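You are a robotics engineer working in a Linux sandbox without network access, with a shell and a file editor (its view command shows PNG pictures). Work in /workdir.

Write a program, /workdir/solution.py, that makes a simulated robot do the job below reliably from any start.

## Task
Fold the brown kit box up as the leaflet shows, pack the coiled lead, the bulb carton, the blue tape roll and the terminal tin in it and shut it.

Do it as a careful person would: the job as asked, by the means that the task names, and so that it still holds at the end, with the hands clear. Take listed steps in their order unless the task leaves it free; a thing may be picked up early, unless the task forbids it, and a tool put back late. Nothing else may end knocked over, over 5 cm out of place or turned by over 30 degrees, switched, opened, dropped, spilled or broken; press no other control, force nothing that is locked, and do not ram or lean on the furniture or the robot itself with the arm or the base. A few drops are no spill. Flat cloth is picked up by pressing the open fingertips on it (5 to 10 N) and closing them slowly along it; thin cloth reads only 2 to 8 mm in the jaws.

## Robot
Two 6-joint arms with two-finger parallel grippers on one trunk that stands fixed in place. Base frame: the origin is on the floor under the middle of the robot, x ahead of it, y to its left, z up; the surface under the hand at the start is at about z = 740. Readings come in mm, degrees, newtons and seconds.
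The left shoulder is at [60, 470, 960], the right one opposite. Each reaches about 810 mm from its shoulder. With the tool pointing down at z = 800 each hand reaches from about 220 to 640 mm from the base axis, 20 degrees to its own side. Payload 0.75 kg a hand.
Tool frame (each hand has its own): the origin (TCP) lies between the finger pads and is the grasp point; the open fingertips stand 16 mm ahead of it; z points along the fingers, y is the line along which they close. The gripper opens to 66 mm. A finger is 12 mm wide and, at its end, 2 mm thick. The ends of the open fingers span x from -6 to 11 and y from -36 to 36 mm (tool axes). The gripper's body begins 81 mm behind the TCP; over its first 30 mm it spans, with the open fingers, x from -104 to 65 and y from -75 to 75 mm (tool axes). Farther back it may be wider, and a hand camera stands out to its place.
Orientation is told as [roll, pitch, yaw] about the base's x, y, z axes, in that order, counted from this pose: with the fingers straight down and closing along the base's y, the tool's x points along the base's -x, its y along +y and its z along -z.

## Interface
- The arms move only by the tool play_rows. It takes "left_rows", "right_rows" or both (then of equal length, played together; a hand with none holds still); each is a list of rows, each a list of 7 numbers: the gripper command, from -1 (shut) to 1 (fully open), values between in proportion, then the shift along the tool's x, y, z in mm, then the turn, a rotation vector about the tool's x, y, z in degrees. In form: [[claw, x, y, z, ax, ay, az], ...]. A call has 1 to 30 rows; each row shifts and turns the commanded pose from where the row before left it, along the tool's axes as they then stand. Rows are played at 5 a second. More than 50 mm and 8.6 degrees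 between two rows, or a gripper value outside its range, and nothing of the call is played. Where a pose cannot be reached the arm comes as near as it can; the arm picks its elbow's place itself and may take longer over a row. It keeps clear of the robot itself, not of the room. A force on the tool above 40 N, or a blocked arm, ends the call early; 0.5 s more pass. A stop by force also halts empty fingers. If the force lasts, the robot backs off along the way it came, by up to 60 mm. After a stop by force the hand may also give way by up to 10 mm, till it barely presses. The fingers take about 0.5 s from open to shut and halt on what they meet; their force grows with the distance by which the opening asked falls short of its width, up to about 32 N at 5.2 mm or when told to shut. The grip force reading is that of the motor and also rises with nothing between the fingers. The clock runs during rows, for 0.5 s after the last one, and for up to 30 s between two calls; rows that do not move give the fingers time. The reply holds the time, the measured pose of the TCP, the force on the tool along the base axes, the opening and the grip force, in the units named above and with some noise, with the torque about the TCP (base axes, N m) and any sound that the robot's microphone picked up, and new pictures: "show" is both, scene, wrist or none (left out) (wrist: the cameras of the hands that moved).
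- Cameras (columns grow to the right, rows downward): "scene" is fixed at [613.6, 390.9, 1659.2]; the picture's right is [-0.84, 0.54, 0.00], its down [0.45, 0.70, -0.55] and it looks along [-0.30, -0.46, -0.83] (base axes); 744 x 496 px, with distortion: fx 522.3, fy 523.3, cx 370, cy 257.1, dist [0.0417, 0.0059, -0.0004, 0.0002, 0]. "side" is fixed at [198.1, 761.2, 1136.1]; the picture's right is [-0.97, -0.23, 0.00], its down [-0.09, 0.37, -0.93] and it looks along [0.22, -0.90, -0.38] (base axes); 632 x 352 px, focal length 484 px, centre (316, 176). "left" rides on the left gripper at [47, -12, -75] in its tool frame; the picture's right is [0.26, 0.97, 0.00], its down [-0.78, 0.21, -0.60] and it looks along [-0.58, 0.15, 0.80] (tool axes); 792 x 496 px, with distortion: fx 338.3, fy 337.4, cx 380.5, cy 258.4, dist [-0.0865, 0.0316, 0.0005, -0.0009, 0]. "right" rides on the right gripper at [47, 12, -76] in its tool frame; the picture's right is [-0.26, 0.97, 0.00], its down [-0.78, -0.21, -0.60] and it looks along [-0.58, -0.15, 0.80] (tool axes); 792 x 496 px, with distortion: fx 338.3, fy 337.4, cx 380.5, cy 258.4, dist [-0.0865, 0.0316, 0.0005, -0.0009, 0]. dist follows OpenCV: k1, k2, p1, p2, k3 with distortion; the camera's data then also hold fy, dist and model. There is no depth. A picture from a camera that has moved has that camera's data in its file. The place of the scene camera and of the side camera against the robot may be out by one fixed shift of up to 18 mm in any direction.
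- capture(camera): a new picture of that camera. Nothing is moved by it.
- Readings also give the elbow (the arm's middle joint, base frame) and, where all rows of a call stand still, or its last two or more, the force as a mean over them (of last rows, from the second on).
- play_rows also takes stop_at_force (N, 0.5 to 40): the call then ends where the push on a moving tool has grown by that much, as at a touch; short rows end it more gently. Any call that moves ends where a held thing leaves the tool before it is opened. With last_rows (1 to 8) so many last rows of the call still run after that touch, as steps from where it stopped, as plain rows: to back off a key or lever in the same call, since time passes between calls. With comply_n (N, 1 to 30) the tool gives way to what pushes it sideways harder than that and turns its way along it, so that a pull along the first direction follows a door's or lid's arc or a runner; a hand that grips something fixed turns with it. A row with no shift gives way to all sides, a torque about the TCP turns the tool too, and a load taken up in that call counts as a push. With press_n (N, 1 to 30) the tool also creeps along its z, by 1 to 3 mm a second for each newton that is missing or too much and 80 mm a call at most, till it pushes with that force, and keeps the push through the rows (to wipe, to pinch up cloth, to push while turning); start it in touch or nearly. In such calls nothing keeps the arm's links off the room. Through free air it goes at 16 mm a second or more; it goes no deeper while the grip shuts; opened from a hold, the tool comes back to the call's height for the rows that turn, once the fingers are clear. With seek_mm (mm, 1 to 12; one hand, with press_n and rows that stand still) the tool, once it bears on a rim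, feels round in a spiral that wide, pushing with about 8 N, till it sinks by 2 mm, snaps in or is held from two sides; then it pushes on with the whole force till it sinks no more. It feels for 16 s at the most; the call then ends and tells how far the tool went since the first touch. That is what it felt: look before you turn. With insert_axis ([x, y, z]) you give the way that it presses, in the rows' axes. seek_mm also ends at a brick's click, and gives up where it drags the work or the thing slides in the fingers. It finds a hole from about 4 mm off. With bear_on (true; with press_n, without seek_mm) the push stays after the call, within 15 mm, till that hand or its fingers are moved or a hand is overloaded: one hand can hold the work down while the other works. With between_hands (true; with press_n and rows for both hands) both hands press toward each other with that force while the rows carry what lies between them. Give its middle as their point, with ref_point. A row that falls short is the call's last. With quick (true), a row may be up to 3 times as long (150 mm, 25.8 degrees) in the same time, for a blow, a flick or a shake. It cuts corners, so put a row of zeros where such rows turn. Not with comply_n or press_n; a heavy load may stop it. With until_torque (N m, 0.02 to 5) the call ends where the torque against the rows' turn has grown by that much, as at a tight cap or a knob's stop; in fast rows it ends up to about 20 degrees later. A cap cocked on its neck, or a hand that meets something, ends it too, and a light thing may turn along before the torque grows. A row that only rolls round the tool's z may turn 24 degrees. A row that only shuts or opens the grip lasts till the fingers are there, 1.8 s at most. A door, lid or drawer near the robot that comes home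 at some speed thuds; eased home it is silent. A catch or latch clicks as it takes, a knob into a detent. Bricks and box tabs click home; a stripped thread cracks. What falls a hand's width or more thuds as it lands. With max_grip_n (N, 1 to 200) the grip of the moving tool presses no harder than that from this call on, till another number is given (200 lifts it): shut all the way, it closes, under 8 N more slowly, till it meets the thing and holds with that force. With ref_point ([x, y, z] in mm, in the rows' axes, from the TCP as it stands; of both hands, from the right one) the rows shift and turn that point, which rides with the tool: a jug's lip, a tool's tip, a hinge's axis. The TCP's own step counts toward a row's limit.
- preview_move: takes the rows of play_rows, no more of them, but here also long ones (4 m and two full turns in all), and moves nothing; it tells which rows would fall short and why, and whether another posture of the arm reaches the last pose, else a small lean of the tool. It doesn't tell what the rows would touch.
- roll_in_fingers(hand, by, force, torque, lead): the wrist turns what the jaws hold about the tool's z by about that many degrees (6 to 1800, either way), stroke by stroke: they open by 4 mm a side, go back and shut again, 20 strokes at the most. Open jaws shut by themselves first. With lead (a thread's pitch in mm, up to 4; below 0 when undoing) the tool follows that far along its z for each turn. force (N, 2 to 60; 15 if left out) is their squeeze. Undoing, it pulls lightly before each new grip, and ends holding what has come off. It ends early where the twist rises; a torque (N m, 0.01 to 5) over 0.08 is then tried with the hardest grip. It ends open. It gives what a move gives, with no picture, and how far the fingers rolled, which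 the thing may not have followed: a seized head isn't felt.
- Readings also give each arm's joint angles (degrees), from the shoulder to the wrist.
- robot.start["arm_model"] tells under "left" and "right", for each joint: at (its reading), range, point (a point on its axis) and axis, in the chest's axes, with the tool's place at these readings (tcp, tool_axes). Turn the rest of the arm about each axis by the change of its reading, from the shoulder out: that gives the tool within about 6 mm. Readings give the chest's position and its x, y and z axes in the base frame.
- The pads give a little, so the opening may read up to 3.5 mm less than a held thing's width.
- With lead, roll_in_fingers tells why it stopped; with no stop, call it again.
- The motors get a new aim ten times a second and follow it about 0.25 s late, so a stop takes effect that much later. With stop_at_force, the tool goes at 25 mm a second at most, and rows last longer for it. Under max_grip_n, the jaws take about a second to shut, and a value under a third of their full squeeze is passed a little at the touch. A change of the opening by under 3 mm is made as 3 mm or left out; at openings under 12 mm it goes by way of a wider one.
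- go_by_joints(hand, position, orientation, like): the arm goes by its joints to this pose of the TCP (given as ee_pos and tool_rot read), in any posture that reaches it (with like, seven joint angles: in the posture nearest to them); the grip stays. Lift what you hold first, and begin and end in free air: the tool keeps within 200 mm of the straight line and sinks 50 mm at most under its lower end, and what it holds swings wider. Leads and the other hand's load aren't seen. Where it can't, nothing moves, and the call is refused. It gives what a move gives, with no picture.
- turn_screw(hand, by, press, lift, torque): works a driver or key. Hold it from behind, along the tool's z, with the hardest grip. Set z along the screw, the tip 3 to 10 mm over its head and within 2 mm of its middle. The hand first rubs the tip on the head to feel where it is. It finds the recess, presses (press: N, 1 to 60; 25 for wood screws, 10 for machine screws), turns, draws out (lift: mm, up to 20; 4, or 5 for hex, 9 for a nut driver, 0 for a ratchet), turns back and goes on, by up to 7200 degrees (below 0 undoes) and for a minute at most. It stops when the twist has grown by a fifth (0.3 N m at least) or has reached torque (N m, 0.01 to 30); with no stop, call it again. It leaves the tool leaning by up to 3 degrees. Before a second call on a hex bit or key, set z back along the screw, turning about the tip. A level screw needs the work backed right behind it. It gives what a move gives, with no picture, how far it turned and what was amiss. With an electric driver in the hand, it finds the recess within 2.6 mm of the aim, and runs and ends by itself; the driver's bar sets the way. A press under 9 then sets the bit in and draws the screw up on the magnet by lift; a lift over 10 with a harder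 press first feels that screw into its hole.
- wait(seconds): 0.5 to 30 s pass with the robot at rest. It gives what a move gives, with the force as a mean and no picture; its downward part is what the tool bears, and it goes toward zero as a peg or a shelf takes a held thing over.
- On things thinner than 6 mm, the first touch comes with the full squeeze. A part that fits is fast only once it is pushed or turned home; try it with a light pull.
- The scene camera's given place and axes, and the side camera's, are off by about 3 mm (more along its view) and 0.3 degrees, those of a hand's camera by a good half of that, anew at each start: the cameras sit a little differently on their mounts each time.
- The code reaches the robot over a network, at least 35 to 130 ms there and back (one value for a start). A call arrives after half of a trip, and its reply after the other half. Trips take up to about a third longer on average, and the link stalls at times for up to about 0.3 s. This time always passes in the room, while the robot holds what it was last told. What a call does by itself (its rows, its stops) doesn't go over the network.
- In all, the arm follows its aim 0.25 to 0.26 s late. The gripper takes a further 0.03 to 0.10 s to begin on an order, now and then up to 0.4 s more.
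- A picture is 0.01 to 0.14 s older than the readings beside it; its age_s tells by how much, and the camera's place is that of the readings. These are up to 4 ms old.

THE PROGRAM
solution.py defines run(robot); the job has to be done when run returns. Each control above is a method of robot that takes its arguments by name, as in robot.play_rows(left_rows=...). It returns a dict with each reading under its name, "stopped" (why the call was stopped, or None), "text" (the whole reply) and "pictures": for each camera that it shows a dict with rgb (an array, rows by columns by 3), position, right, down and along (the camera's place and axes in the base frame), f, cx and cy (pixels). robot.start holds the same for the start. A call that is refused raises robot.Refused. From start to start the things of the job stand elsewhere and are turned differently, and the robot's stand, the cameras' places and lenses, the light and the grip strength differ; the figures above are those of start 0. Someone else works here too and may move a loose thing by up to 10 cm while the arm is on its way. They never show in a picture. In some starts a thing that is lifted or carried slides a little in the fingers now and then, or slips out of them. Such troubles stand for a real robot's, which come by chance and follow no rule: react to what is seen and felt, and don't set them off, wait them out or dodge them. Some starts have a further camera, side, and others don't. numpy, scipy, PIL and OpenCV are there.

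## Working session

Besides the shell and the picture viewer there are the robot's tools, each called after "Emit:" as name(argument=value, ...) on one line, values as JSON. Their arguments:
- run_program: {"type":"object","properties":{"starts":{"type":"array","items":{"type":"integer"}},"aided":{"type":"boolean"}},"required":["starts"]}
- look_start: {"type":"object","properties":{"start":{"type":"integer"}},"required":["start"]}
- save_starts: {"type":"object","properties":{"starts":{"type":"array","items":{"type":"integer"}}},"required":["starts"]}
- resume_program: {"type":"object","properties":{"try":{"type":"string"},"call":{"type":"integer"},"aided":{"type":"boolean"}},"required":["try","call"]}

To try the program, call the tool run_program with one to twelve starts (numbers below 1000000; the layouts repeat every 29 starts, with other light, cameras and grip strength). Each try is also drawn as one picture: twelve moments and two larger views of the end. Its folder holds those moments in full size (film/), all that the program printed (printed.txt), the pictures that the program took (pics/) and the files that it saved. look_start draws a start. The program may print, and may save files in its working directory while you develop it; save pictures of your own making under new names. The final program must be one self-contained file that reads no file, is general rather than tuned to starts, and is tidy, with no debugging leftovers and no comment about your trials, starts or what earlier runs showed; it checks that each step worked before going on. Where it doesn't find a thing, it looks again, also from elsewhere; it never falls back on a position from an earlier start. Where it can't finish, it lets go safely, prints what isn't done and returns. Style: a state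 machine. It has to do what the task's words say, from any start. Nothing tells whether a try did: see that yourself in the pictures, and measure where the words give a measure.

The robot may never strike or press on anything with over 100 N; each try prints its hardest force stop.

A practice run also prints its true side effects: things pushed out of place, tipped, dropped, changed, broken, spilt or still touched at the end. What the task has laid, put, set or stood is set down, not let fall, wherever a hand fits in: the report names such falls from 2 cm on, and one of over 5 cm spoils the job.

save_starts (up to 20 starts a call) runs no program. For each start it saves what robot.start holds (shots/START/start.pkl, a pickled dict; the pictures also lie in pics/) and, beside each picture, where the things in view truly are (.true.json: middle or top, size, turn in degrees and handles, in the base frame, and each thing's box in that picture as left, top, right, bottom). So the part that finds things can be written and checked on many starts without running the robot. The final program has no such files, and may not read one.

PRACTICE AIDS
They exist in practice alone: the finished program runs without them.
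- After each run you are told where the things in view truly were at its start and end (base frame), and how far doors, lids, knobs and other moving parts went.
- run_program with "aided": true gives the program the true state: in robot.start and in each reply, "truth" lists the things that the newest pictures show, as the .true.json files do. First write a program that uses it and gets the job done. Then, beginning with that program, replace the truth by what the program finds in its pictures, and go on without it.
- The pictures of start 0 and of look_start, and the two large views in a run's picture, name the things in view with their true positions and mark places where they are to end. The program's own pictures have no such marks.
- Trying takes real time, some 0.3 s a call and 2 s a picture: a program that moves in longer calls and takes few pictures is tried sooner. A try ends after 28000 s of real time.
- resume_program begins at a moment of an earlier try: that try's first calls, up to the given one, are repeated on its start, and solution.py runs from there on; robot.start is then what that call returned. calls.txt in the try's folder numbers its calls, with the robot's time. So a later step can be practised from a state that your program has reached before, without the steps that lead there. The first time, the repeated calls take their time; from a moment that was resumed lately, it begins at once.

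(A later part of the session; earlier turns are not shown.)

Emit:
run_program(starts=[133,134,135,136,137,138,139,140,141,142,143,144])

```text
start 133: the program ran to its end; ended at 1248 s after 567 calls; force stops 0; side effects: none; picture: runs/071_start133/film.png
truly, at the start (base frame, mm): brown kit box middle [382.0, -99.0, 741.0], turned 146.0 degrees; coiled lead middle [309.0, 297.0, 750.0], turned 98.0 degrees; brown kit box inside top [382.0, -100.0, 742.0], turned 146.0 degrees; bulb carton middle [491.0, 179.0, 754.0], turned -74.0 degrees; blue tape roll middle [367.0, 155.0, 749.0], turned -64.0 degrees; terminal tin middle [400.0, -496.0, 750.0], turned 86.0 degrees; brown kit box back wall middle [320.0, -191.0, 741.0], turned to -0.0 degrees (shut 90.0, open 0.0); brown kit box left back ear middle [413.0, -254.0, 741.0], turned to 0.0 degrees (shut 90.0, open 0.0); brown kit box left side middle [476.0, -161.0, 741.0], turned to -0.0 degrees (shut 90.0, open 0.0); brown kit box right back ear middle [227.0, -128.0, 741.0], turned to 0.0 degrees (shut 90.0, open 0.0); brown kit box lid middle [260.0, -281.0, 741.0], turned to 0.0 degrees (shut 90.0, open 0.0); brown kit box right side middle [289.0, -36.0, 741.0], turned to 0.0 degrees (shut 90.0, open 0.0); brown kit box left lid wing middle [343.0, -341.0, 741.0], turned to 0.0 degrees (shut 90.0, open 0.0); brown kit box front wall middle [445.0, -6.0, 741.0], turned to -0.0 degrees (shut 90.0, open 0.0); brown kit box left front ear middle [538.0, -68.0, 741.0], turned to -0.0 degrees (shut 90.0, open 0.0); brown kit box right front ear middle [352.0, 57.0, 741.0], turned to -0.0 degrees (shut 90.0, open 0.0)
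truly, at the end (base frame, mm): brown kit box middle [395.0, 7.0, 741.0], turned -179.0 degrees; coiled lead middle [426.0, 38.0, 753.0], turned 46.0 degrees; brown kit box inside top [395.0, 5.0, 742.0], turned -179.0 degrees; bulb carton middle [356.0, 40.0, 756.0], turned -89.0 degrees; blue tape roll middle [427.0, -30.0, 752.0], turned 73.0 degrees; terminal tin middle [364.0, -33.0, 753.0], turned 2.0 degrees; brown kit box wall top middle [394.0, 90.0, 794.0], turned to 85.7 degrees (shut 90.0, open 0.0); brown kit box lid flap middle [394.0, 83.0, 773.0], turned to 86.7 degrees (shut 90.0, open 0.0); brown kit box front wall middle [394.0, 92.0, 768.0], turned to 89.5 degrees (shut 90.0, open 0.0); brown kit box inner wall middle [394.0, 87.0, 768.0], turned to 94.7 degrees (shut 90.0, open 0.0); brown kit box right front ear middle [337.0, 89.0, 767.0], turned to 89.6 degrees (shut 90.0, open 0.0); brown kit box left front ear middle [451.0, 90.0, 767.0], turned to 89.6 degrees (shut 90.0, open 0.0); brown kit box lid middle [396.0, 0.0, 795.0], turned to 91.8 degrees (shut 90.0, open 0.0); brown kit box back wall middle [397.0, -80.0, 768.0], turned to 87.6 degrees (shut 90.0, open 0.0); brown kit box right lid wing middle [313.0, 3.0, 774.0], turned to 90.2 degrees (shut 90.0, open 0.0); brown kit box right side middle [310.0, 5.0, 768.0], turned to 90.7 degrees (shut 90.0, open 0.0)
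truly, parts that move: brown kit box back wall turns from 90 (shut) to 0 (open) degrees: -0 at the start, -0.6 to 88.1 on the way, 87.6 at the end; brown kit box left back ear turns from 90 (shut) to 0 (open) degrees: 0 at the start, -69.8 to 150.8 on the way, 89.5 at the end; brown kit box left side turns from 90 (shut) to 0 (open) degrees: -0 at the start, -0 to 159.1 on the way, 91.1 at the end; brown kit box right back ear turns from 90 (shut) to 0 (open) degrees: 0 at the start, -35.1 to 140.2 on the way, 89.5 at the end; brown kit box lid turns from 90 (shut) to 0 (open) degrees: 0 at the start, -0.2 to 91.8 on the way, 91.8 at the end; brown kit box right side turns from 90 (shut) to 0 (open) degrees: 0 at the start, -9.4 to 149.8 on the way, 90.7 at the end; brown kit box left lid wing turns from 90 (shut) to 0 (open) degrees: 0 at the start, 0 to 155.6 on the way, 92.2 at the end; brown kit box front wall turns from 90 (shut) to 0 (open) degrees: -0 at the start, -0.8 to 90.5 on the way, 89.5 at the end

start 134: the program ran to its end; ended at 1322 s after 621 calls; force stops 0; side effects: none; picture: runs/071_start134/film.png
truly, at the start (base frame, mm): brown kit box middle [446.0, -155.0, 741.0], turned 12.0 degrees; coiled lead middle [467.0, 327.0, 750.0], turned 56.0 degrees; brown kit box inside top [446.0, -154.0, 742.0], turned 12.0 degrees; bulb carton middle [351.0, 255.0, 754.0], turned -172.0 degrees; blue tape roll middle [604.0, 241.0, 749.0], turned 159.0 degrees; terminal tin middle [322.0, -500.0, 750.0], turned -69.0 degrees; brown kit box left side middle [336.0, -179.0, 741.0], turned to -0.0 degrees (shut 90.0, open 0.0); brown kit box back wall middle [422.0, -46.0, 741.0], turned to -0.0 degrees (shut 90.0, open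 0.0); brown kit box left back ear middle [313.0, -70.0, 741.0], turned to 0.0 degrees (shut 90.0, open 0.0); brown kit box front wall middle [470.0, -265.0, 741.0], turned to -0.0 degrees (shut 90.0, open 0.0); brown kit box left front ear middle [361.0, -289.0, 741.0], turned to -0.0 degrees (shut 90.0, open 0.0); brown kit box lid flap middle [377.0, 160.0, 741.0], turned to 0.0 degrees (shut 90.0, open 0.0); brown kit box right side middle [556.0, -131.0, 741.0], turned to -0.0 degrees (shut 90.0, open 0.0); brown kit box left lid wing middle [298.0, 41.0, 741.0], turned to 0.0 degrees (shut 90.0, open 0.0); brown kit box lid middle [399.0, 59.0, 741.0], turned to 0.0 degrees (shut 90.0, open 0.0); brown kit box wall top middle [477.0, -293.0, 741.0], turned to -0.0 degrees (shut 90.0, open 0.0)
truly, at the end (base frame, mm): brown kit box middle [385.0, -5.0, 741.0], turned -1.0 degrees; coiled lead middle [416.0, -38.0, 753.0], turned 163.0 degrees; brown kit box inside top [385.0, -4.0, 742.0], turned -1.0 degrees; bulb carton middle [346.0, -33.0, 756.0], turned -92.0 degrees; blue tape roll middle [414.0, 33.0, 752.0], turned -89.0 degrees; terminal tin middle [354.0, 31.0, 753.0], turned 27.0 degrees; brown kit box wall top middle [384.0, -88.0, 794.0], turned to 85.0 degrees (shut 90.0, open 0.0); brown kit box lid flap middle [384.0, -81.0, 774.0], turned to 88.0 degrees (shut 90.0, open 0.0); brown kit box front wall middle [384.0, -91.0, 768.0], turned to 89.5 degrees (shut 90.0, open 0.0); brown kit box left front ear middle [327.0, -87.0, 768.0], turned to 89.6 degrees (shut 90.0, open 0.0); brown kit box inner wall middle [384.0, -85.0, 768.0], turned to 94.2 degrees (shut 90.0, open 0.0); brown kit box right front ear middle [441.0, -89.0, 768.0],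 turned to 89.6 degrees (shut 90.0, open 0.0); brown kit box lid middle [385.0, 1.0, 795.0], turned to 91.7 degrees (shut 90.0, open 0.0); brown kit box back wall middle [387.0, 81.0, 768.0], turned to 87.6 degrees (shut 90.0, open 0.0); brown kit box left back ear middle [329.0, 79.0, 768.0], turned to 89.5 degrees (shut 90.0, open 0.0); brown kit box left lid wing middle [303.0, -1.0, 774.0], turned to 89.0 degrees (shut 90.0, open 0.0)
truly, parts that move: brown kit box left side turns from 90 (shut) to 0 (open) degrees: -0 at the start, -8.9 to 150 on the way, 89.5 at the end; brown kit box back wall turns from 90 (shut) to 0 (open) degrees: -0 at the start, -0.7 to 87.9 on the way, 87.6 at the end; brown kit box left back ear turns from 90 (shut) to 0 (open) degrees: 0 at the start, -35.6 to 140.6 on the way, 89.5 at the end; brown kit box front wall turns from 90 (shut) to 0 (open) degrees: -0 at the start, -0.7 to 90.7 on the way, 89.5 at the end; brown kit box left front ear turns from 90 (shut) to 0 (open) degrees: -0 at the start, -35.6 to 139.7 on the way, 89.6 at the end; brown kit box lid flap turns from 90 (shut) to 0 (open) degrees: 0 at the start, 0 to 102.7 on the way, 88 at the end; brown kit box right side turns from 90 (shut) to 0 (open) degrees: -0 at the start, -0 to 158.1 on the way, 89.7 at the end; brown kit box left lid wing turns from 90 (shut) to 0 (open) degrees: 0 at the start, 0 to 150.4 on the way, 89 at the end

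start 135: the program ran to its end; ended at 1287 s after 584 calls; force stops 0; side effects: none; picture: runs/071_start135/film.png
truly, at the start (base frame, mm): brown kit box middle [397.0, -224.0, 741.0], turned -20.0 degrees; coiled lead middle [504.0, 192.0, 750.0], turned -33.0 degrees; brown kit box inside top [398.0, -223.0, 742.0], turned -20.0 degrees; bulb carton middle [616.0, 38.0, 754.0], turned -150.0 degrees; blue tape roll middle [507.0, 365.0, 749.0], turned 113.0 degrees; terminal tin middle [316.0, -484.0, 750.0], turned 153.0 degrees; brown kit box left lid wing middle [377.0, 21.0, 741.0], turned to 0.0 degrees (shut 90.0, open 0.0); brown kit box left side middle [291.0, -186.0, 741.0], turned to -0.0 degrees (shut 90.0, open 0.0); brown kit box front wall middle [359.0, -329.0, 741.0], turned to -0.0 degrees (shut 90.0, open 0.0); brown kit box left back ear middle [330.0, -81.0, 741.0], turned to 0.0 degrees (shut 90.0, open 0.0); brown kit box left front ear middle [253.0, -291.0, 741.0], turned to -0.0 degrees (shut 90.0, open 0.0); brown kit box lid middle [472.0, -18.0, 741.0], turned to 0.0 degrees (shut 90.0, open 0.0); brown kit box back wall middle [436.0, -119.0, 741.0], turned to -0.0 degrees (shut 90.0, open 0.0); brown kit box wall top middle [349.0, -357.0, 741.0], turned to -0.0 degrees (shut 90.0, open 0.0); brown kit box lid flap middle [508.0, 79.0, 741.0], turned to 0.0 degrees (shut 90.0, open 0.0); brown kit box right side middle [503.0, -263.0, 741.0], turned to -0.0 degrees (shut 90.0, open 0.0)
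truly, at the end (base frame, mm): brown kit box middle [384.0, 1.0, 741.0], turned -2.0 degrees; coiled lead middle [417.0, -31.0, 753.0], turned 88.0 degrees; brown kit box inside top [384.0, 2.0, 742.0], turned -2.0 degrees; bulb carton middle [346.0, -30.0, 756.0], turned -93.0 degrees; blue tape roll middle [416.0, 36.0, 752.0], turned -146.0 degrees; terminal tin middle [354.0, 35.0, 753.0], turned -117.0 degrees; brown kit box wall top middle [382.0, -82.0, 794.0], turned to 83.8 degrees (shut 90.0, open 0.0); brown kit box front wall middle [381.0, -85.0, 768.0], turned to 89.5 degrees (shut 90.0, open 0.0); brown kit box lid flap middle [382.0, -75.0, 771.0], turned to 87.3 degrees (shut 90.0, open 0.0); brown kit box inner wall middle [382.0, -79.0, 769.0], turned to 95.4 degrees (shut 90.0, open 0.0); brown kit box left front ear middle [325.0, -80.0, 767.0], turned to 89.6 degrees (shut 90.0, open 0.0); brown kit box right front ear middle [438.0, -84.0, 767.0], turned to 89.6 degrees (shut 90.0, open 0.0); brown kit box lid middle [385.0, 7.0, 793.0], turned to 92.5 degrees (shut 90.0, open 0.0); brown kit box back wall middle [387.0, 88.0, 768.0], turned to 87.7 degrees (shut 90.0, open 0.0); brown kit box left back ear middle [330.0, 86.0, 767.0], turned to 89.5 degrees (shut 90.0, open 0.0); brown kit box left lid wing middle [302.0, 7.0, 773.0], turned to 89.9 degrees (shut 90.0, open 0.0)
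truly, parts that move: brown kit box left lid wing turns from 90 (shut) to 0 (open) degrees: 0 at the start, 0 to 151.6 on the way, 89.9 at the end; brown kit box left side turns from 90 (shut) to 0 (open) degrees: -0 at the start, -6.7 to 147.3 on the way, 90.6 at the end; brown kit box front wall turns from 90 (shut) to 0 (open) degrees: -0 at the start, -0.1 to 90.4 on the way, 89.5 at the end; brown kit box left back ear turns from 90 (shut) to 0 (open) degrees: 0 at the start, -27.7 to 142.7 on the way, 89.5 at the end; brown kit box left front ear turns from 90 (shut) to 0 (open) degrees: -0 at the start, -27.7 to 140.1 on the way, 89.6 at the end; brown kit box lid turns from 90 (shut) to 0 (open) degrees: 0 at the start, -0.8 to 92.6 on the way, 92.5 at the end; brown kit box back wall turns from 90 (shut) to 0 (open) degrees: -0 at the start, -0.9 to 89.3 on the way, 87.7 at the end; brown kit box wall top turns from 90 (shut) to 0 (open) degrees: -0 at the start, -0.5 to 98.2 on the way, 83.8 at the end

start 136: the program ran to its end; ended at 1345 s after 650 calls; force stops 1, the hardest at 40 N; side effects: none; picture: runs/071_start136/film.png
truly, at the start (base frame, mm): brown kit box middle [426.0, -37.0, 741.0], turned 143.0 degrees; coiled lead middle [514.0, 244.0, 750.0], turned -168.0 degrees; brown kit box inside top [425.0, -38.0, 742.0], turned 143.0 degrees; bulb carton middle [407.0, 292.0, 754.0], turned 169.0 degrees; blue tape roll middle [617.0, 151.0, 749.0], turned 164.0 degrees; terminal tin middle [478.0, -381.0, 750.0], turned 1.0 degrees; brown kit box back wall middle [358.0, -126.0, 741.0], turned to -0.0 degrees (shut 90.0, open 0.0); brown kit box left back ear middle [448.0, -193.0, 741.0], turned to 0.0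 degrees (shut 90.0, open 0.0); brown kit box lid middle [293.0, -212.0, 741.0], turned to -0.0 degrees (shut 90.0, open 0.0); folded blue t-shirt middle [473.0, 738.0, 769.0], turned -89.0 degrees; brown kit box left lid wing middle [373.0, -276.0, 741.0], turned to 0.0 degrees (shut 90.0, open 0.0); brown kit box left side middle [516.0, -105.0, 741.0], turned to -0.0 degrees (shut 90.0, open 0.0); folded blue t-shirt middle [480.0, 741.0, 749.0], turned -91.0 degrees; brown kit box right back ear middle [269.0, -58.0, 741.0], turned to 0.0 degrees (shut 90.0, open 0.0); brown kit box right lid wing middle [209.0, -152.0, 741.0], turned to 0.0 degrees (shut 90.0, open 0.0); brown kit box lid flap middle [231.0, -294.0, 741.0], turned to 0.0 degrees (shut 90.0, open 0.0)
truly, at the end (base frame, mm): brown kit box middle [381.0, 5.0, 741.0], turned -179.0 degrees; coiled lead middle [412.0, 37.0, 753.0], turned 129.0 degrees; brown kit box inside top [381.0, 4.0, 742.0], turned -179.0 degrees; bulb carton middle [342.0, 33.0, 756.0], turned 92.0 degrees; blue tape roll middle [413.0, -33.0, 752.0], turned -74.0 degrees; terminal tin middle [347.0, -33.0, 753.0], turned -97.0 degrees; brown kit box wall top middle [379.0, 88.0, 794.0], turned to 87.4 degrees (shut 90.0, open 0.0); brown kit box front wall middle [379.0, 91.0, 768.0], turned to 89.5 degrees (shut 90.0, open 0.0); brown kit box lid flap middle [379.0, 81.0, 771.0], turned to 85.8 degrees (shut 90.0, open 0.0); brown kit box right front ear middle [322.0, 87.0, 767.0], turned to 89.6 degrees (shut 90.0, open 0.0); brown kit box inner wall middle [379.0, 85.0, 768.0], turned to 93.1 degrees (shut 90.0, open 0.0); brown kit box left front ear middle [436.0, 90.0, 767.0], turned to 89.6 degrees (shut 90.0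, open 0.0); brown kit box lid middle [381.0, -1.0, 793.0], turned to 92.7 degrees (shut 90.0, open 0.0); brown kit box back wall middle [383.0, -81.0, 768.0], turned to 87.7 degrees (shut 90.0, open 0.0); brown kit box right back ear middle [325.0, -79.0, 767.0], turned to 89.5 degrees (shut 90.0, open 0.0); brown kit box right lid wing middle [299.0, 0.0, 773.0], turned to 91.7 degrees (shut 90.0, open 0.0)
truly, parts that move: brown kit box back wall turns from 90 (shut) to 0 (open) degrees: -0 at the start, -0.7 to 89.1 on the way, 87.7 at the end; brown kit box left back ear turns from 90 (shut) to 0 (open) degrees: 0 at the start, -69 to 145.1 on the way, 89.5 at the end; brown kit box lid turns from 90 (shut) to 0 (open) degrees: -0 at the start, -0.9 to 92.7 on the way, 92.7 at the end; brown kit box left lid wing turns from 90 (shut) to 0 (open) degrees: 0 at the start, 0 to 156.7 on the way, 92.9 at the end; brown kit box left side turns from 90 (shut) to 0 (open) degrees: -0 at the start, -0 to 158.9 on the way, 90 at the end; brown kit box right back ear turns from 90 (shut) to 0 (open) degrees: 0 at the start, -33.9 to 142 on the way, 89.5 at the end; brown kit box right lid wing turns from 90 (shut) to 0 (open) degrees: 0 at the start, 0 to 153.9 on the way, 91.7 at the end; brown kit box lid flap turns from 90 (shut) to 0 (open) degrees: 0 at the start, 0 to 110.6 on the way, 85.8 at the end
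raise the far side: stopped in row 3 (left hand): the force on the tool passed its limit at 40 N (the readings are from after the stop); the commanded pose is now the measured one

start 137: the program ran to its end; ended at 1304 s after 625 calls; force stops 0; side effects: none; picture: runs/071_start137/film.png
truly, at the start (base frame, mm): brown kit box middle [365.0, 8.0, 741.0], turned -169.0 degrees; coiled lead middle [345.0, 283.0, 750.0], turned 60.0 degrees; brown kit box inside top [365.0, 6.0, 742.0], turned -169.0 degrees; bulb carton middle [594.0, 205.0, 754.0], turned -104.0 degrees; blue tape roll middle [495.0, 250.0, 749.0], turned -101.0 degrees; terminal tin middle [457.0, -405.0, 750.0], turned -28.0 degrees; brown kit box inner wall middle [333.0, 175.0, 741.0], turned to -0.0 degrees (shut 90.0, open 0.0); brown kit box wall top middle [338.0, 146.0, 741.0], turned to -0.0 degrees (shut 90.0, open 0.0); brown kit box front wall middle [344.0, 118.0, 741.0], turned to -0.0 degrees (shut 90.0, open 0.0); brown kit box back wall middle [386.0, -102.0, 741.0], turned to -0.0 degrees (shut 90.0, open 0.0); brown kit box right back ear middle [276.0, -123.0, 741.0], turned to 0.0 degrees (shut 90.0, open 0.0); brown kit box left front ear middle [454.0, 139.0, 741.0], turned to -0.0 degrees (shut 90.0, open 0.0); brown kit box lid middle [407.0, -208.0, 741.0], turned to 0.0 degrees (shut 90.0, open 0.0); brown kit box right lid wing middle [306.0, -231.0, 741.0], turned to 0.0 degrees (shut 90.0, open 0.0); brown kit box right side middle [255.0, -14.0, 741.0], turned to -0.0 degrees (shut 90.0, open 0.0); brown kit box right front ear middle [234.0, 97.0, 741.0], turned to -0.0 degrees (shut 90.0, open 0.0)
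truly, at the end (base frame, mm): brown kit box middle [387.0, 5.0, 741.0], turned -179.0 degrees; coiled lead middle [416.0, 35.0, 753.0], turned 6.0 degrees; brown kit box inside top [387.0, 3.0, 742.0], turned -179.0 degrees; bulb carton middle [347.0, 37.0, 756.0], turned -88.0 degrees; blue tape roll middle [417.0, -27.0, 752.0], turned 17.0 degrees; terminal tin middle [354.0, -40.0, 753.0], turned -126.0 degrees; brown kit box wall top middle [385.0, 88.0, 794.0], turned to 84.5 degrees (shut 90.0, open 0.0); brown kit box front wall middle [385.0, 91.0, 768.0], turned to 89.5 degrees (shut 90.0, open 0.0); brown kit box inner wall middle [385.0, 85.0, 768.0], turned to 96.0 degrees (shut 90.0, open 0.0); brown kit box lid flap middle [385.0, 81.0, 769.0], turned to 85.3 degrees (shut 90.0, open 0.0); brown kit box left front ear middle [442.0, 89.0, 767.0], turned to 89.6 degrees (shut 90.0, open 0.0); brown kit box lid middle [387.0, -1.0, 792.0], turned to 93.2 degrees (shut 90.0, open 0.0); brown kit box back wall middle [388.0, -82.0, 768.0], turned to 87.7 degrees (shut 90.0, open 0.0); brown kit box right lid wing middle [304.0, 1.0, 772.0], turned to 90.1 degrees (shut 90.0, open 0.0); brown kit box left back ear middle [445.0, -77.0, 767.0], turned to 89.5 degrees (shut 90.0, open 0.0); brown kit box right side middle [301.0, 4.0, 768.0], turned to 90.4 degrees (shut 90.0, open 0.0)
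truly, parts that move: brown kit box inner wall turns from 90 (shut) to 0 (open) degrees: -0 at the start, -3.7 to 108.7 on the way, 96 at the end; brown kit box wall top turns from 90 (shut) to 0 (open) degrees: -0 at the start, -0.2 to 100.1 on the way, 84.5 at the end; brown kit box front wall turns from 90 (shut) to 0 (open) degrees: -0 at the start, -0.1 to 90.7 on the way, 89.5 at the end; brown kit box back wall turns from 90 (shut) to 0 (open) degrees: -0 at the start, -0.7 to 89.3 on the way, 87.7 at the end; brown kit box right back ear turns from 90 (shut) to 0 (open) degrees: 0 at the start, -36.9 to 138.5 on the way, 89.5 at the end; brown kit box left front ear turns from 90 (shut) to 0 (open) degrees: -0 at the start, -59.5 to 139 on the way, 89.6 at the end; brown kit box lid turns from 90 (shut) to 0 (open) degrees: 0 at the start, -0.5 to 93.2 on the way, 93.2 at the end; brown kit box right lid wing turns from 90 (shut) to 0 (open) degrees: 0 at the start, 0 to 152 on the way, 90.1 at the end

start 138: the program ran to its end; ended at 1322 s after 617 calls; force stops 0; side effects: none; picture: runs/071_start138/film.png
truly, at the start (base frame, mm): brown kit box middle [466.0, -30.0, 741.0], turned 171.0 degrees; coiled lead middle [386.0, 258.0, 750.0], turned 6.0 degrees; brown kit box inside top [466.0, -32.0, 742.0], turned 171.0 degrees; bulb carton middle [474.0, 226.0, 754.0], turned -90.0 degrees; blue tape roll middle [533.0, 283.0, 749.0], turned -2.0 degrees; terminal tin middle [377.0, -528.0, 750.0], turned -81.0 degrees; brown kit box right front ear middle [373.0, 98.0, 741.0], turned to -0.0 degrees (shut 90.0, open 0.0); brown kit box right side middle [355.0, -13.0, 741.0], turned to -0.0 degrees (shut 90.0, open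 0.0); brown kit box wall top middle [488.0, 109.0, 741.0], turned to -0.0 degrees (shut 90.0, open 0.0); brown kit box front wall middle [484.0, 80.0, 741.0], turned to -0.0 degrees (shut 90.0, open 0.0); brown kit box inner wall middle [493.0, 137.0, 741.0], turned to -0.0 degrees (shut 90.0, open 0.0); brown kit box right back ear middle [338.0, -123.0, 741.0], turned to 0.0 degrees (shut 90.0, open 0.0); brown kit box right lid wing middle [330.0, -235.0, 741.0], turned to 0.0 degrees (shut 90.0, open 0.0); brown kit box back wall middle [449.0, -141.0, 741.0], turned to -0.0 degrees (shut 90.0, open 0.0); brown kit box left front ear middle [595.0, 63.0, 741.0], turned to -0.0 degrees (shut 90.0, open 0.0); brown kit box lid middle [432.0, -247.0, 741.0], turned to 0.0 degrees (shut 90.0, open 0.0)
truly, at the end (base frame, mm): brown kit box middle [383.0, 2.0, 741.0], turned -180.0 degrees; coiled lead middle [413.0, 31.0, 753.0], turned -51.0 degrees; brown kit box inside top [383.0, 0.0, 742.0], turned -180.0 degrees; bulb carton middle [345.0, 32.0, 756.0], turned -90.0 degrees; blue tape roll middle [412.0, -32.0, 752.0], turned -83.0 degrees; terminal tin middle [351.0, -33.0, 753.0], turned -161.0 degrees; brown kit box wall top middle [383.0, 85.0, 794.0], turned to 92.0 degrees (shut 90.0, open 0.0); brown kit box lid flap middle [383.0, 78.0, 772.0], turned to 86.4 degrees (shut 90.0, open 0.0); brown kit box front wall middle [383.0, 88.0, 768.0], turned to 89.5 degrees (shut 90.0, open 0.0); brown kit box right front ear middle [326.0, 85.0, 767.0], turned to 89.6 degrees (shut 90.0, open 0.0); brown kit box inner wall middle [383.0, 82.0, 768.0], turned to 88.5 degrees (shut 90.0, open 0.0); brown kit box left front ear middle [440.0, 85.0, 767.0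], turned to 89.6 degrees (shut 90.0, open 0.0); brown kit box back wall middle [384.0, -85.0, 768.0], turned to 87.6 degrees (shut 90.0, open 0.0); brown kit box lid middle [383.0, -4.0, 794.0], turned to 92.1 degrees (shut 90.0, open 0.0); brown kit box right back ear middle [326.0, -81.0, 767.0], turned to 89.5 degrees (shut 90.0, open 0.0); brown kit box left back ear middle [441.0, -81.0, 767.0], turned to 89.5 degrees (shut 90.0, open 0.0)
truly, parts that move: brown kit box right front ear turns from 90 (shut) to 0 (open) degrees: -0 at the start, -29.7 to 139.2 on the way, 89.6 at the end; brown kit box right side turns from 90 (shut) to 0 (open) degrees: -0 at the start, -11.1 to 148.7 on the way, 89.8 at the end; brown kit box wall top turns from 90 (shut) to 0 (open) degrees: -0 at the start, -0.5 to 99.4 on the way, 92 at the end; brown kit box front wall turns from 90 (shut) to 0 (open) degrees: -0 at the start, -0.1 to 90.6 on the way, 89.5 at the end; brown kit box inner wall turns from 90 (shut) to 0 (open) degrees: -0 at the start, -3.7 to 110.2 on the way, 88.5 at the end; brown kit box right back ear turns from 90 (shut) to 0 (open) degrees: 0 at the start, -29.6 to 143.4 on the way, 89.5 at the end; brown kit box right lid wing turns from 90 (shut) to 0 (open) degrees: 0 at the start, 0 to 151.7 on the way, 90.2 at the end; brown kit box back wall turns from 90 (shut) to 0 (open) degrees: -0 at the start, -0.6 to 90.5 on the way, 87.6 at the end

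start 139: the program ran to its end; ended at 1395 s after 648 calls; force stops 0; side effects: none; picture: runs/071_start139/film.png
truly, at the start (base frame, mm): brown kit box middle [409.0, 2.0, 741.0], turned 159.0 degrees; coiled lead middle [363.0, 328.0, 750.0], turned 68.0 degrees; brown kit box inside top [409.0, 1.0, 742.0], turned 159.0 degrees; bulb carton middle [501.0, 242.0, 754.0], turned -65.0 degrees; blue tape roll middle [669.0, 251.0, 749.0], turned -18.0 degrees; terminal tin middle [467.0, -440.0, 750.0], turned -131.0 degrees; brown kit box back wall middle [368.0, -102.0, 741.0], turned to -0.0 degrees (shut 90.0, open 0.0); brown kit box lid middle [329.0, -202.0, 741.0], turned to 0.0 degrees (shut 90.0, open 0.0); brown kit box right back ear middle [264.0, -60.0, 741.0], turned to 0.0 degrees (shut 90.0, open 0.0); brown kit box right lid wing middle [232.0, -168.0, 741.0], turned to 0.0 degrees (shut 90.0, open 0.0); brown kit box left back ear middle [473.0, -142.0, 741.0], turned to 0.0 degrees (shut 90.0, open 0.0); brown kit box left lid wing middle [423.0, -243.0, 741.0], turned to 0.0 degrees (shut 90.0, open 0.0); brown kit box right side middle [304.0, 44.0, 741.0], turned to 0.0 degrees (shut 90.0, open 0.0); brown kit box right front ear middle [346.0, 148.0, 741.0], turned to -0.0 degrees (shut 90.0, open 0.0); brown kit box lid flap middle [291.0, -298.0, 741.0], turned to 0.0 degrees (shut 90.0, open 0.0); brown kit box inner wall middle [471.0, 160.0, 741.0], turned to -0.0 degrees (shut 90.0, open 0.0)
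truly, at the end (base frame, mm): brown kit box middle [382.0, 3.0, 741.0], turned 180.0 degrees; coiled lead middle [413.0, 31.0, 753.0], turned 5.0 degrees; brown kit box inside top [382.0, 1.0, 742.0], turned 180.0 degrees; bulb carton middle [341.0, 31.0, 756.0], turned -89.0 degrees; blue tape roll middle [413.0, -33.0, 752.0], turned 93.0 degrees; terminal tin middle [346.0, -35.0, 753.0], turned 134.0 degrees; brown kit box wall top middle [382.0, 86.0, 794.0], turned to 90.4 degrees (shut 90.0, open 0.0); brown kit box lid flap middle [382.0, 79.0, 774.0], turned to 86.8 degrees (shut 90.0, open 0.0); brown kit box right front ear middle [325.0, 86.0, 768.0], turned to 89.6 degrees (shut 90.0, open 0.0); brown kit box front wall middle [382.0, 89.0, 768.0], turned to 89.5 degrees (shut 90.0, open 0.0); brown kit box inner wall middle [382.0, 83.0, 768.0], turned to 90.1 degrees (shut 90.0, open 0.0); brown kit box left front ear middle [439.0, 86.0, 767.0], turned to 89.6 degrees (shut 90.0, open 0.0); brown kit box lid middle [382.0, -4.0, 795.0], turned to 91.7 degrees (shut 90.0, open 0.0); brown kit box back wall middle [382.0, -84.0, 768.0], turned to 87.6 degrees (shut 90.0, open 0.0); brown kit box right back ear middle [324.0, -80.0, 768.0], turned to 89.5 degrees (shut 90.0, open 0.0); brown kit box right lid wing middle [300.0, 0.0, 774.0], turned to 89.0 degrees (shut 90.0, open 0.0)
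truly, parts that move: brown kit box back wall turns from 90 (shut) to 0 (open) degrees: -0 at the start, -0.8 to 89.3 on the way, 87.6 at the end; brown kit box lid turns from 90 (shut) to 0 (open) degrees: 0 at the start, -1.3 to 91.7 on the way, 91.7 at the end; brown kit box right back ear turns from 90 (shut) to 0 (open) degrees: 0 at the start, -36.2 to 139.2 on the way, 89.5 at the end; brown kit box right lid wing turns from 90 (shut) to 0 (open) degrees: 0 at the start, 0 to 149.8 on the way, 89 at the end; brown kit box left back ear turns from 90 (shut) to 0 (open) degrees: 0 at the start, -70.9 to 148.5 on the way, 89.5 at the end; brown kit box left lid wing turns from 90 (shut) to 0 (open) degrees: 0 at the start, 0 to 157.1 on the way, 93.4 at the end; brown kit box right side turns from 90 (shut) to 0 (open) degrees: 0 at the start, -12.5 to 150 on the way, 89.2 at the end; brown kit box right front ear turns from 90 (shut) to 0 (open) degrees: -0 at the start, -36.3 to 139.4 on the way, 89.6 at the end
fold the front ears in: an ear has caught on the flat wall

start 140: the program ran to its end; ended at 1246 s after 556 calls; force stops 0; side effects: none; picture: runs/071_start140/film.png
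truly, at the start (base frame, mm): brown kit box middle [432.0, -51.0, 741.0], turned 173.0 degrees; coiled lead middle [551.0, 259.0, 750.0], turned -21.0 degrees; brown kit box inside top [432.0, -53.0, 742.0], turned 173.0 degrees; bulb carton middle [468.0, 216.0, 754.0], turned 120.0 degrees; blue tape roll middle [344.0, 300.0, 749.0], turned -144.0 degrees; terminal tin middle [589.0, -418.0, 750.0], turned -132.0 degrees; brown kit box inner wall middle [453.0, 117.0, 741.0], turned to -0.0 degrees (shut 90.0, open 0.0); brown kit box right front ear middle [335.0, 74.0, 741.0], turned to -0.0 degrees (shut 90.0, open 0.0); brown kit box wall top middle [450.0, 89.0, 741.0], turned to -0.0 degrees (shut 90.0, open 0.0); brown kit box right back ear middle [307.0, -148.0, 741.0], turned to 0.0 degrees (shut 90.0, open 0.0); brown kit box right side middle [320.0, -37.0, 741.0], turned to -0.0 degrees (shut 90.0, open 0.0); brown kit box front wall middle [446.0, 60.0, 741.0], turned to -0.0 degrees (shut 90.0, open 0.0); brown kit box back wall middle [418.0, -163.0, 741.0], turned to -0.0 degrees (shut 90.0, open 0.0); brown kit box right lid wing middle [303.0, -260.0, 741.0], turned to 0.0 degrees (shut 90.0, open 0.0); brown kit box lid middle [405.0, -269.0, 741.0], turned to 0.0 degrees (shut 90.0, open 0.0); brown kit box left front ear middle [558.0, 46.0, 741.0], turned to -0.0 degrees (shut 90.0, open 0.0)
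truly, at the end (base frame, mm): brown kit box middle [377.0, 0.0, 741.0], turned 180.0 degrees; coiled lead middle [408.0, 29.0, 753.0], turned -76.0 degrees; brown kit box inside top [377.0, -1.0, 742.0], turned 180.0 degrees; bulb carton middle [339.0, 30.0, 756.0], turned 90.0 degrees; blue tape roll middle [409.0, -36.0, 752.0], turned -21.0 degrees; terminal tin middle [343.0, -41.0, 753.0], turned 132.0 degrees; brown kit box wall top middle [377.0, 83.0, 794.0], turned to 85.5 degrees (shut 90.0, open 0.0); brown kit box lid flap middle [377.0, 77.0, 774.0], turned to 87.2 degrees (shut 90.0, open 0.0); brown kit box front wall middle [377.0, 86.0, 768.0], turned to 89.5 degrees (shut 90.0, open 0.0); brown kit box right front ear middle [320.0, 83.0, 768.0], turned to 89.6 degrees (shut 90.0, open 0.0); brown kit box inner wall middle [377.0, 81.0, 768.0], turned to 94.9 degrees (shut 90.0, open 0.0); brown kit box left front ear middle [434.0, 83.0, 768.0], turned to 89.6 degrees (shut 90.0, open 0.0); brown kit box lid middle [377.0, -6.0, 795.0], turned to 91.4 degrees (shut 90.0, open 0.0); brown kit box back wall middle [377.0, -86.0, 768.0], turned to 88.0 degrees (shut 90.0, open 0.0); brown kit box right back ear middle [319.0, -83.0, 768.0], turned to 89.5 degrees (shut 90.0, open 0.0); brown kit box right lid wing middle [295.0, -2.0, 774.0], turned to 92.3 degrees (shut 90.0, open 0.0)
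truly, parts that move: brown kit box inner wall turns from 90 (shut) to 0 (open) degrees: -0 at the start, -3.6 to 107.5 on the way, 94.9 at the end; brown kit box right front ear turns from 90 (shut) to 0 (open) degrees: -0 at the start, -36.7 to 136.9 on the way, 89.6 at the end; brown kit box wall top turns from 90 (shut) to 0 (open) degrees: -0 at the start, -0.1 to 99.8 on the way, 85.5 at the end; brown kit box right back ear turns from 90 (shut) to 0 (open) degrees: 0 at the start, -36.7 to 142.7 on the way, 89.5 at the end; brown kit box right side turns from 90 (shut) to 0 (open) degrees: -0 at the start, -7.2 to 150.2 on the way, 89.2 at the end; brown kit box front wall turns from 90 (shut) to 0 (open) degrees: -0 at the start, -0.3 to 90.6 on the way, 89.5 at the end; brown kit box back wall turns from 90 (shut) to 0 (open) degrees: -0 at the start, -0.4 to 90.5 on the way, 88 at the end; brown kit box right lid wing turns from 90 (shut) to 0 (open) degrees: 0 at the start, 0 to 154.9 on the way, 92.3 at the end

start 141: the program ran to its end; ended at 1391 s after 650 calls; force stops 0; side effects: none; picture: runs/071_start141/film.png
truly, at the start (base frame, mm): brown kit box middle [411.0, 12.0, 741.0], turned -163.0 degrees; coiled lead middle [420.0, 309.0, 750.0], turned -102.0 degrees; brown kit box inside top [411.0, 11.0, 742.0], turned -163.0 degrees; bulb carton middle [659.0, 187.0, 754.0], turned -6.0 degrees; blue tape roll middle [519.0, 298.0, 749.0], turned 34.0 degrees; terminal tin middle [347.0, -386.0, 750.0], turned 18.0 degrees; brown kit box inner wall middle [360.0, 174.0, 741.0], turned to -0.0 degrees (shut 90.0, open 0.0); brown kit box wall top middle [369.0, 147.0, 741.0], turned to -0.0 degrees (shut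 90.0, open 0.0); brown kit box front wall middle [377.0, 119.0, 741.0], turned to -0.0 degrees (shut 90.0, open 0.0); brown kit box left front ear middle [485.0, 153.0, 741.0], turned to -0.0 degrees (shut 90.0, open 0.0); brown kit box right front ear middle [270.0, 86.0, 741.0], turned to -0.0 degrees (shut 90.0, open 0.0); brown kit box right side middle [303.0, -21.0, 741.0], turned to -0.0 degrees (shut 90.0, open 0.0); brown kit box right back ear middle [336.0, -127.0, 741.0], turned to 0.0 degrees (shut 90.0, open 0.0); brown kit box left side middle [518.0, 46.0, 741.0], turned to -0.0 degrees (shut 90.0, open 0.0); brown kit box back wall middle [444.0, -95.0, 741.0], turned to -0.0 degrees (shut 90.0, open 0.0); brown kit box right lid wing middle [378.0, -231.0, 741.0], turned to 0.0 degrees (shut 90.0, open 0.0)
truly, at the end (base frame, mm): brown kit box middle [378.0, 2.0, 741.0], turned -180.0 degrees; coiled lead middle [409.0, 31.0, 753.0], turned -166.0 degrees; brown kit box inside top [378.0, 1.0, 742.0], turned -180.0 degrees; bulb carton middle [338.0, 34.0, 756.0], turned -90.0 degrees; blue tape roll middle [409.0, -34.0, 752.0], turned 143.0 degrees; terminal tin middle [344.0, -35.0, 753.0], turned -89.0 degrees; brown kit box wall top middle [378.0, 85.0, 794.0], turned to 85.6 degrees (shut 90.0, open 0.0); brown kit box lid flap middle [378.0, 78.0, 772.0], turned to 86.4 degrees (shut 90.0, open 0.0); brown kit box front wall middle [378.0, 88.0, 768.0], turned to 89.5 degrees (shut 90.0, open 0.0); brown kit box right front ear middle [320.0, 85.0, 768.0], turned to 89.6 degrees (shut 90.0, open 0.0); brown kit box inner wall middle [378.0, 82.0, 768.0], turned to 94.9 degrees (shut 90.0, open 0.0); brown kit box left front ear middle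 [435.0, 85.0, 768.0], turned to 89.6 degrees (shut 90.0, open 0.0); brown kit box lid middle [378.0, -4.0, 794.0], turned to 92.1 degrees (shut 90.0, open 0.0); brown kit box back wall middle [379.0, -85.0, 768.0], turned to 87.6 degrees (shut 90.0, open 0.0); brown kit box right back ear middle [321.0, -81.0, 768.0], turned to 89.5 degrees (shut 90.0, open 0.0); brown kit box right lid wing middle [295.0, -1.0, 773.0], turned to 88.4 degrees (shut 90.0, open 0.0)
truly, parts that move: brown kit box inner wall turns from 90 (shut) to 0 (open) degrees: -0 at the start, -3.4 to 108.1 on the way, 94.9 at the end; brown kit box wall top turns from 90 (shut) to 0 (open) degrees: -0 at the start, -0.1 to 98.7 on the way, 85.6 at the end; brown kit box front wall turns from 90 (shut) to 0 (open) degrees: -0 at the start, -0.1 to 90.6 on the way, 89.5 at the end; brown kit box left front ear turns from 90 (shut) to 0 (open) degrees: -0 at the start, -63.5 to 140.2 on the way, 89.6 at the end; brown kit box right front ear turns from 90 (shut) to 0 (open) degrees: -0 at the start, -24.9 to 138 on the way, 89.6 at the end; brown kit box right side turns from 90 (shut) to 0 (open) degrees: -0 at the start, -13.5 to 145.8 on the way, 89.2 at the end; brown kit box right back ear turns from 90 (shut) to 0 (open) degrees: 0 at the start, -23.8 to 142.4 on the way, 89.5 at the end; brown kit box left side turns from 90 (shut) to 0 (open) degrees: -0 at the start, -0 to 159 on the way, 89.7 at the end
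fold the front ears in: an ear has caught on the flat wall

start 142: the program ran to its end; ended at 1294 s after 630 calls; force stops 0; side effects: none; picture: runs/071_start142/film.png
truly, at the start (base frame, mm): brown kit box middle [430.0, -124.0, 741.0], turned -166.0 degrees; coiled lead middle [351.0, 131.0, 750.0], turned -130.0 degrees; brown kit box inside top [430.0, -125.0, 742.0], turned -166.0 degrees; bulb carton middle [347.0, 244.0, 754.0], turned 178.0 degrees; blue tape roll middle [523.0, 167.0, 749.0], turned 29.0 degrees; terminal tin middle [480.0, -555.0, 750.0], turned 143.0 degrees; brown kit box right side middle [321.0, -151.0, 741.0], turned to -0.0 degrees (shut 90.0, open 0.0); brown kit box right back ear middle [348.0, -259.0, 741.0], turned to 0.0 degrees (shut 90.0, open 0.0); brown kit box inner wall middle [389.0, 41.0, 741.0], turned to -0.0 degrees (shut 90.0, open 0.0); brown kit box right front ear middle [294.0, -42.0, 741.0], turned to -0.0 degrees (shut 90.0, open 0.0); brown kit box wall top middle [396.0, 13.0, 741.0], turned to -0.0 degrees (shut 90.0, open 0.0); brown kit box back wall middle [457.0, -233.0, 741.0], turned to -0.0 degrees (shut 90.0, open 0.0); brown kit box front wall middle [403.0, -15.0, 741.0], turned to -0.0 degrees (shut 90.0, open 0.0); brown kit box right lid wing middle [384.0, -365.0, 741.0], turned to 0.0 degrees (shut 90.0, open 0.0); brown kit box lid middle [483.0, -337.0, 741.0], turned to 0.0 degrees (shut 90.0, open 0.0); brown kit box left side middle [539.0, -97.0, 741.0], turned to -0.0 degrees (shut 90.0, open 0.0)
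truly, at the end (base frame, mm): brown kit box middle [389.0, 1.0, 741.0], turned 179.0 degrees; coiled lead middle [421.0, 29.0, 753.0], turned -168.0 degrees; brown kit box inside top [389.0, 0.0, 742.0], turned 179.0 degrees; bulb carton middle [351.0, 34.0, 756.0], turned 89.0 degrees; blue tape roll middle [422.0, -36.0, 752.0], turned 152.0 degrees; terminal tin middle [356.0, -37.0, 753.0], turned 63.0 degrees; brown kit box wall top middle [390.0, 84.0, 794.0], turned to 85.9 degrees (shut 90.0, open 0.0); brown kit box lid flap middle [390.0, 77.0, 772.0], turned to 87.2 degrees (shut 90.0, open 0.0); brown kit box right front ear middle [333.0, 85.0, 768.0], turned to 89.6 degrees (shut 90.0, open 0.0); brown kit box front wall middle [390.0, 87.0, 768.0], turned to 89.5 degrees (shut 90.0, open 0.0); brown kit box inner wall middle [390.0, 81.0, 768.0], turned to 93.5 degrees (shut 90.0, open 0.0); brown kit box left front ear middle [447.0, 84.0, 768.0], turned to 89.6 degrees (shut 90.0, open 0.0); brown kit box lid middle [389.0, -5.0, 794.0], turned to 92.3 degrees (shut 90.0, open 0.0); brown kit box back wall middle [388.0, -85.0, 768.0], turned to 87.7 degrees (shut 90.0, open 0.0); brown kit box right back ear middle [330.0, -81.0, 768.0], turned to 89.5 degrees (shut 90.0, open 0.0); brown kit box right lid wing middle [307.0, 0.0, 773.0], turned to 91.4 degrees (shut 90.0, open 0.0)
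truly, parts that move: brown kit box right side turns from 90 (shut) to 0 (open) degrees: -0 at the start, -12.8 to 150.7 on the way, 89.3 at the end; brown kit box right back ear turns from 90 (shut) to 0 (open) degrees: 0 at the start, -39.3 to 142.6 on the way, 89.5 at the end; brown kit box inner wall turns from 90 (shut) to 0 (open) degrees: -0 at the start, -3.6 to 104.2 on the way, 93.5 at the end; brown kit box right front ear turns from 90 (shut) to 0 (open) degrees: -0 at the start, -39.3 to 140.4 on the way, 89.6 at the end; brown kit box wall top turns from 90 (shut) to 0 (open) degrees: -0 at the start, -0.5 to 98.5 on the way, 85.9 at the end; brown kit box back wall turns from 90 (shut) to 0 (open) degrees: -0 at the start, -0.9 to 88 on the way, 87.7 at the end; brown kit box front wall turns from 90 (shut) to 0 (open) degrees: -0 at the start, -0.8 to 90.6 on the way, 89.5 at the end; brown kit box right lid wing turns from 90 (shut) to 0 (open) degrees: 0 at the start, 0 to 154.8 on the way, 91.4 at the end

start 143: the program ran to its end; ended at 1297 s after 591 calls; force stops 0; side effects: none; picture: runs/071_start143/film.png
truly, at the start (base frame, mm): brown kit box middle [384.0, -104.0, 741.0], turned 8.0 degrees; coiled lead middle [469.0, 347.0, 750.0], turned -74.0 degrees; brown kit box inside top [383.0, -103.0, 742.0], turned 8.0 degrees; bulb carton middle [470.0, 258.0, 754.0], turned 1.0 degrees; blue tape roll middle [638.0, 272.0, 749.0], turned -9.0 degrees; terminal tin middle [344.0, -518.0, 750.0], turned -129.0 degrees; brown kit box front wall middle [399.0, -215.0, 741.0], turned to -0.0 degrees (shut 90.0, open 0.0); brown kit box wall top middle [403.0, -244.0, 741.0], turned to -0.0 degrees (shut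 90.0, open 0.0); brown kit box left side middle [272.0, -119.0, 741.0], turned to -0.0 degrees (shut 90.0, open 0.0); brown kit box lid flap middle [340.0, 216.0, 741.0], turned to 0.0 degrees (shut 90.0, open 0.0); brown kit box inner wall middle [406.0, -272.0, 741.0], turned to -0.0 degrees (shut 90.0, open 0.0); brown kit box right side middle [495.0, -89.0, 741.0], turned to -0.0 degrees (shut 90.0, open 0.0); brown kit box left front ear middle [287.0, -230.0, 741.0], turned to -0.0 degrees (shut 90.0, open 0.0); brown kit box right front ear middle [510.0, -200.0, 741.0], turned to -0.0 degrees (shut 90.0, open 0.0); brown kit box lid middle [354.0, 114.0, 741.0], turned to 0.0 degrees (shut 90.0, open 0.0); brown kit box right lid wing middle [456.0, 131.0, 741.0], turned to 0.0 degrees (shut 90.0, open 0.0)
truly, at the end (base frame, mm): brown kit box middle [379.0, -7.0, 741.0], turned -1.0 degrees; coiled lead middle [409.0, -34.0, 753.0], turned 32.0 degrees; brown kit box inside top [379.0, -6.0, 742.0], turned -1.0 degrees; bulb carton middle [336.0, -32.0, 756.0], turned 89.0 degrees; blue tape roll middle [411.0, 30.0, 752.0], turned 113.0 degrees; terminal tin middle [350.0, 31.0, 753.0], turned -31.0 degrees; brown kit box wall top middle [378.0, -90.0, 794.0], turned to 84.6 degrees (shut 90.0, open 0.0); brown kit box lid flap middle [378.0, -83.0, 773.0], turned to 87.9 degrees (shut 90.0, open 0.0); brown kit box front wall middle [378.0, -93.0, 768.0], turned to 89.5 degrees (shut 90.0, open 0.0); brown kit box left front ear middle [321.0, -89.0, 768.0], turned to 89.6 degrees (shut 90.0, open 0.0); brown kit box inner wall middle [378.0, -87.0, 768.0], turned to 94.6 degrees (shut 90.0, open 0.0); brown kit box back wall middle [381.0, 80.0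, 768.0], turned to 87.6 degrees (shut 90.0, open 0.0); brown kit box lid middle [380.0, -1.0, 795.0], turned to 91.8 degrees (shut 90.0, open 0.0); brown kit box left back ear middle [323.0, 77.0, 768.0], turned to 89.5 degrees (shut 90.0, open 0.0); brown kit box right back ear middle [439.0, 75.0, 767.0], turned to 89.5 degrees (shut 90.0, open 0.0); brown kit box left lid wing middle [298.0, -3.0, 774.0], turned to 92.2 degrees (shut 90.0, open 0.0)
truly, parts that move: brown kit box front wall turns from 90 (shut) to 0 (open) degrees: -0 at the start, -0.1 to 90.6 on the way, 89.5 at the end; brown kit box wall top turns from 90 (shut) to 0 (open) degrees: -0 at the start, -0.2 to 100.1 on the way, 84.6 at the end; brown kit box left side turns from 90 (shut) to 0 (open) degrees: -0 at the start, -9.7 to 153.1 on the way, 89.7 at the end; brown kit box lid flap turns from 90 (shut) to 0 (open) degrees: 0 at the start, 0 to 106.9 on the way, 87.9 at the end; brown kit box inner wall turns from 90 (shut) to 0 (open) degrees: -0 at the start, -3.9 to 109.3 on the way, 94.6 at the end; brown kit box right side turns from 90 (shut) to 0 (open) degrees: -0 at the start, -0 to 150.5 on the way, 89.8 at the end; brown kit box left front ear turns from 90 (shut) to 0 (open) degrees: -0 at the start, -48.8 to 140.3 on the way, 89.6 at the end; brown kit box right front ear turns from 90 (shut) to 0 (open) degrees: -0 at the start, -38.5 to 140.6 on the way, 89.6 at the end

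start 144: the program ran to its end; ended at 1308 s after 595 calls; force stops 0; side effects: none; picture: runs/071_start144/film.png
truly, at the start (base frame, mm): brown kit box middle [476.0, -33.0, 741.0], turned 178.0 degrees; coiled lead middle [407.0, 233.0, 750.0], turned 59.0 degrees; brown kit box inside top [476.0, -35.0, 742.0], turned 178.0 degrees; bulb carton middle [517.0, 368.0, 754.0], turned -83.0 degrees; blue tape roll middle [528.0, 222.0, 749.0], turned -41.0 degrees; terminal tin middle [602.0, -460.0, 750.0], turned -84.0 degrees; brown kit box right back ear middle [359.0, -140.0, 741.0], turned to 0.0 degrees (shut 90.0, open 0.0); brown kit box right side middle [363.0, -29.0, 741.0], turned to -0.0 degrees (shut 90.0, open 0.0); brown kit box back wall middle [471.0, -145.0, 741.0], turned to -0.0 degrees (shut 90.0, open 0.0); brown kit box right lid wing middle [364.0, -252.0, 741.0], turned to 0.0 degrees (shut 90.0, open 0.0); brown kit box right front ear middle [368.0, 83.0, 741.0], turned to -0.0 degrees (shut 90.0, open 0.0); brown kit box inner wall middle [482.0, 137.0, 741.0], turned to -0.0 degrees (shut 90.0, open 0.0); brown kit box wall top middle [481.0, 108.0, 741.0], turned to -0.0 degrees (shut 90.0, open 0.0); brown kit box lid middle [467.0, -252.0, 741.0], turned to 0.0 degrees (shut 90.0, open 0.0); brown kit box front wall middle [480.0, 79.0, 741.0], turned to -0.0 degrees (shut 90.0, open 0.0); brown kit box left back ear middle [584.0, -149.0, 741.0], turned to 0.0 degrees (shut 90.0, open 0.0)
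truly, at the end (base frame, mm): brown kit box middle [407.0, 9.0, 741.0], turned -178.0 degrees; coiled lead middle [438.0, 40.0, 753.0], turned 13.0 degrees; brown kit box inside top [407.0, 7.0, 742.0], turned -178.0 degrees; bulb carton middle [368.0, 37.0, 756.0], turned -87.0 degrees; blue tape roll middle [442.0, -24.0, 752.0], turned -99.0 degrees; brown kit box wall top middle [404.0, 92.0, 794.0], turned to 85.2 degrees (shut 90.0, open 0.0); brown kit box front wall middle [404.0, 94.0, 768.0], turned to 89.5 degrees (shut 90.0, open 0.0); brown kit box lid flap middle [404.0, 84.0, 770.0], turned to 87.0 degrees (shut 90.0, open 0.0); brown kit box inner wall middle [404.0, 88.0, 768.0], turned to 94.0 degrees (shut 90.0, open 0.0); brown kit box right front ear middle [348.0, 89.0, 767.0], turned to 89.6 degrees (shut 90.0, open 0.0); brown kit box left front ear middle [460.0, 94.0, 767.0], turned to 89.6 degrees (shut 90.0, open 0.0); brown kit box back wall middle [411.0, -78.0, 768.0], turned to 87.7 degrees (shut 90.0, open 0.0); brown kit box lid middle [408.0, 2.0, 793.0], turned to 92.8 degrees (shut 90.0, open 0.0); brown kit box right lid wing middle [325.0, 2.0, 772.0], turned to 89.5 degrees (shut 90.0, open 0.0); brown kit box right side middle [322.0, 5.0, 768.0], turned to 91.2 degrees (shut 90.0, open 0.0); brown kit box left lid wing middle [490.0, 9.0, 772.0], turned to 89.5 degrees (shut 90.0, open 0.0)
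truly, parts that move: brown kit box right back ear turns from 90 (shut) to 0 (open) degrees: 0 at the start, -27.3 to 142.5 on the way, 89.5 at the end; brown kit box right side turns from 90 (shut) to 0 (open) degrees: -0 at the start, -11.9 to 147.1 on the way, 91.2 at the end; brown kit box back wall turns from 90 (shut) to 0 (open) degrees: -0 at the start, -0.8 to 90 on the way, 87.7 at the end; brown kit box right lid wing turns from 90 (shut) to 0 (open) degrees: 0 at the start, 0 to 153.4 on the way, 89.5 at the end; brown kit box right front ear turns from 90 (shut) to 0 (open) degrees: -0 at the start, -27.3 to 136.6 on the way, 89.6 at the end; brown kit box inner wall turns from 90 (shut) to 0 (open) degrees: -0 at the start, -3.8 to 106 on the way, 94 at the end; brown kit box wall top turns from 90 (shut) to 0 (open) degrees: -0 at the start, -0.1 to 99.3 on the way, 85.2 at the end; brown kit box lid turns from 90 (shut) to 0 (open) degrees: 0 at the start, -0.6 to 92.8 on the way, 92.8 at the end
pack the terminal tin: stopped in row 5 (right hand): the held thing left the tool; the commanded pose is now the measured one
shut the box: the box has slid away
```

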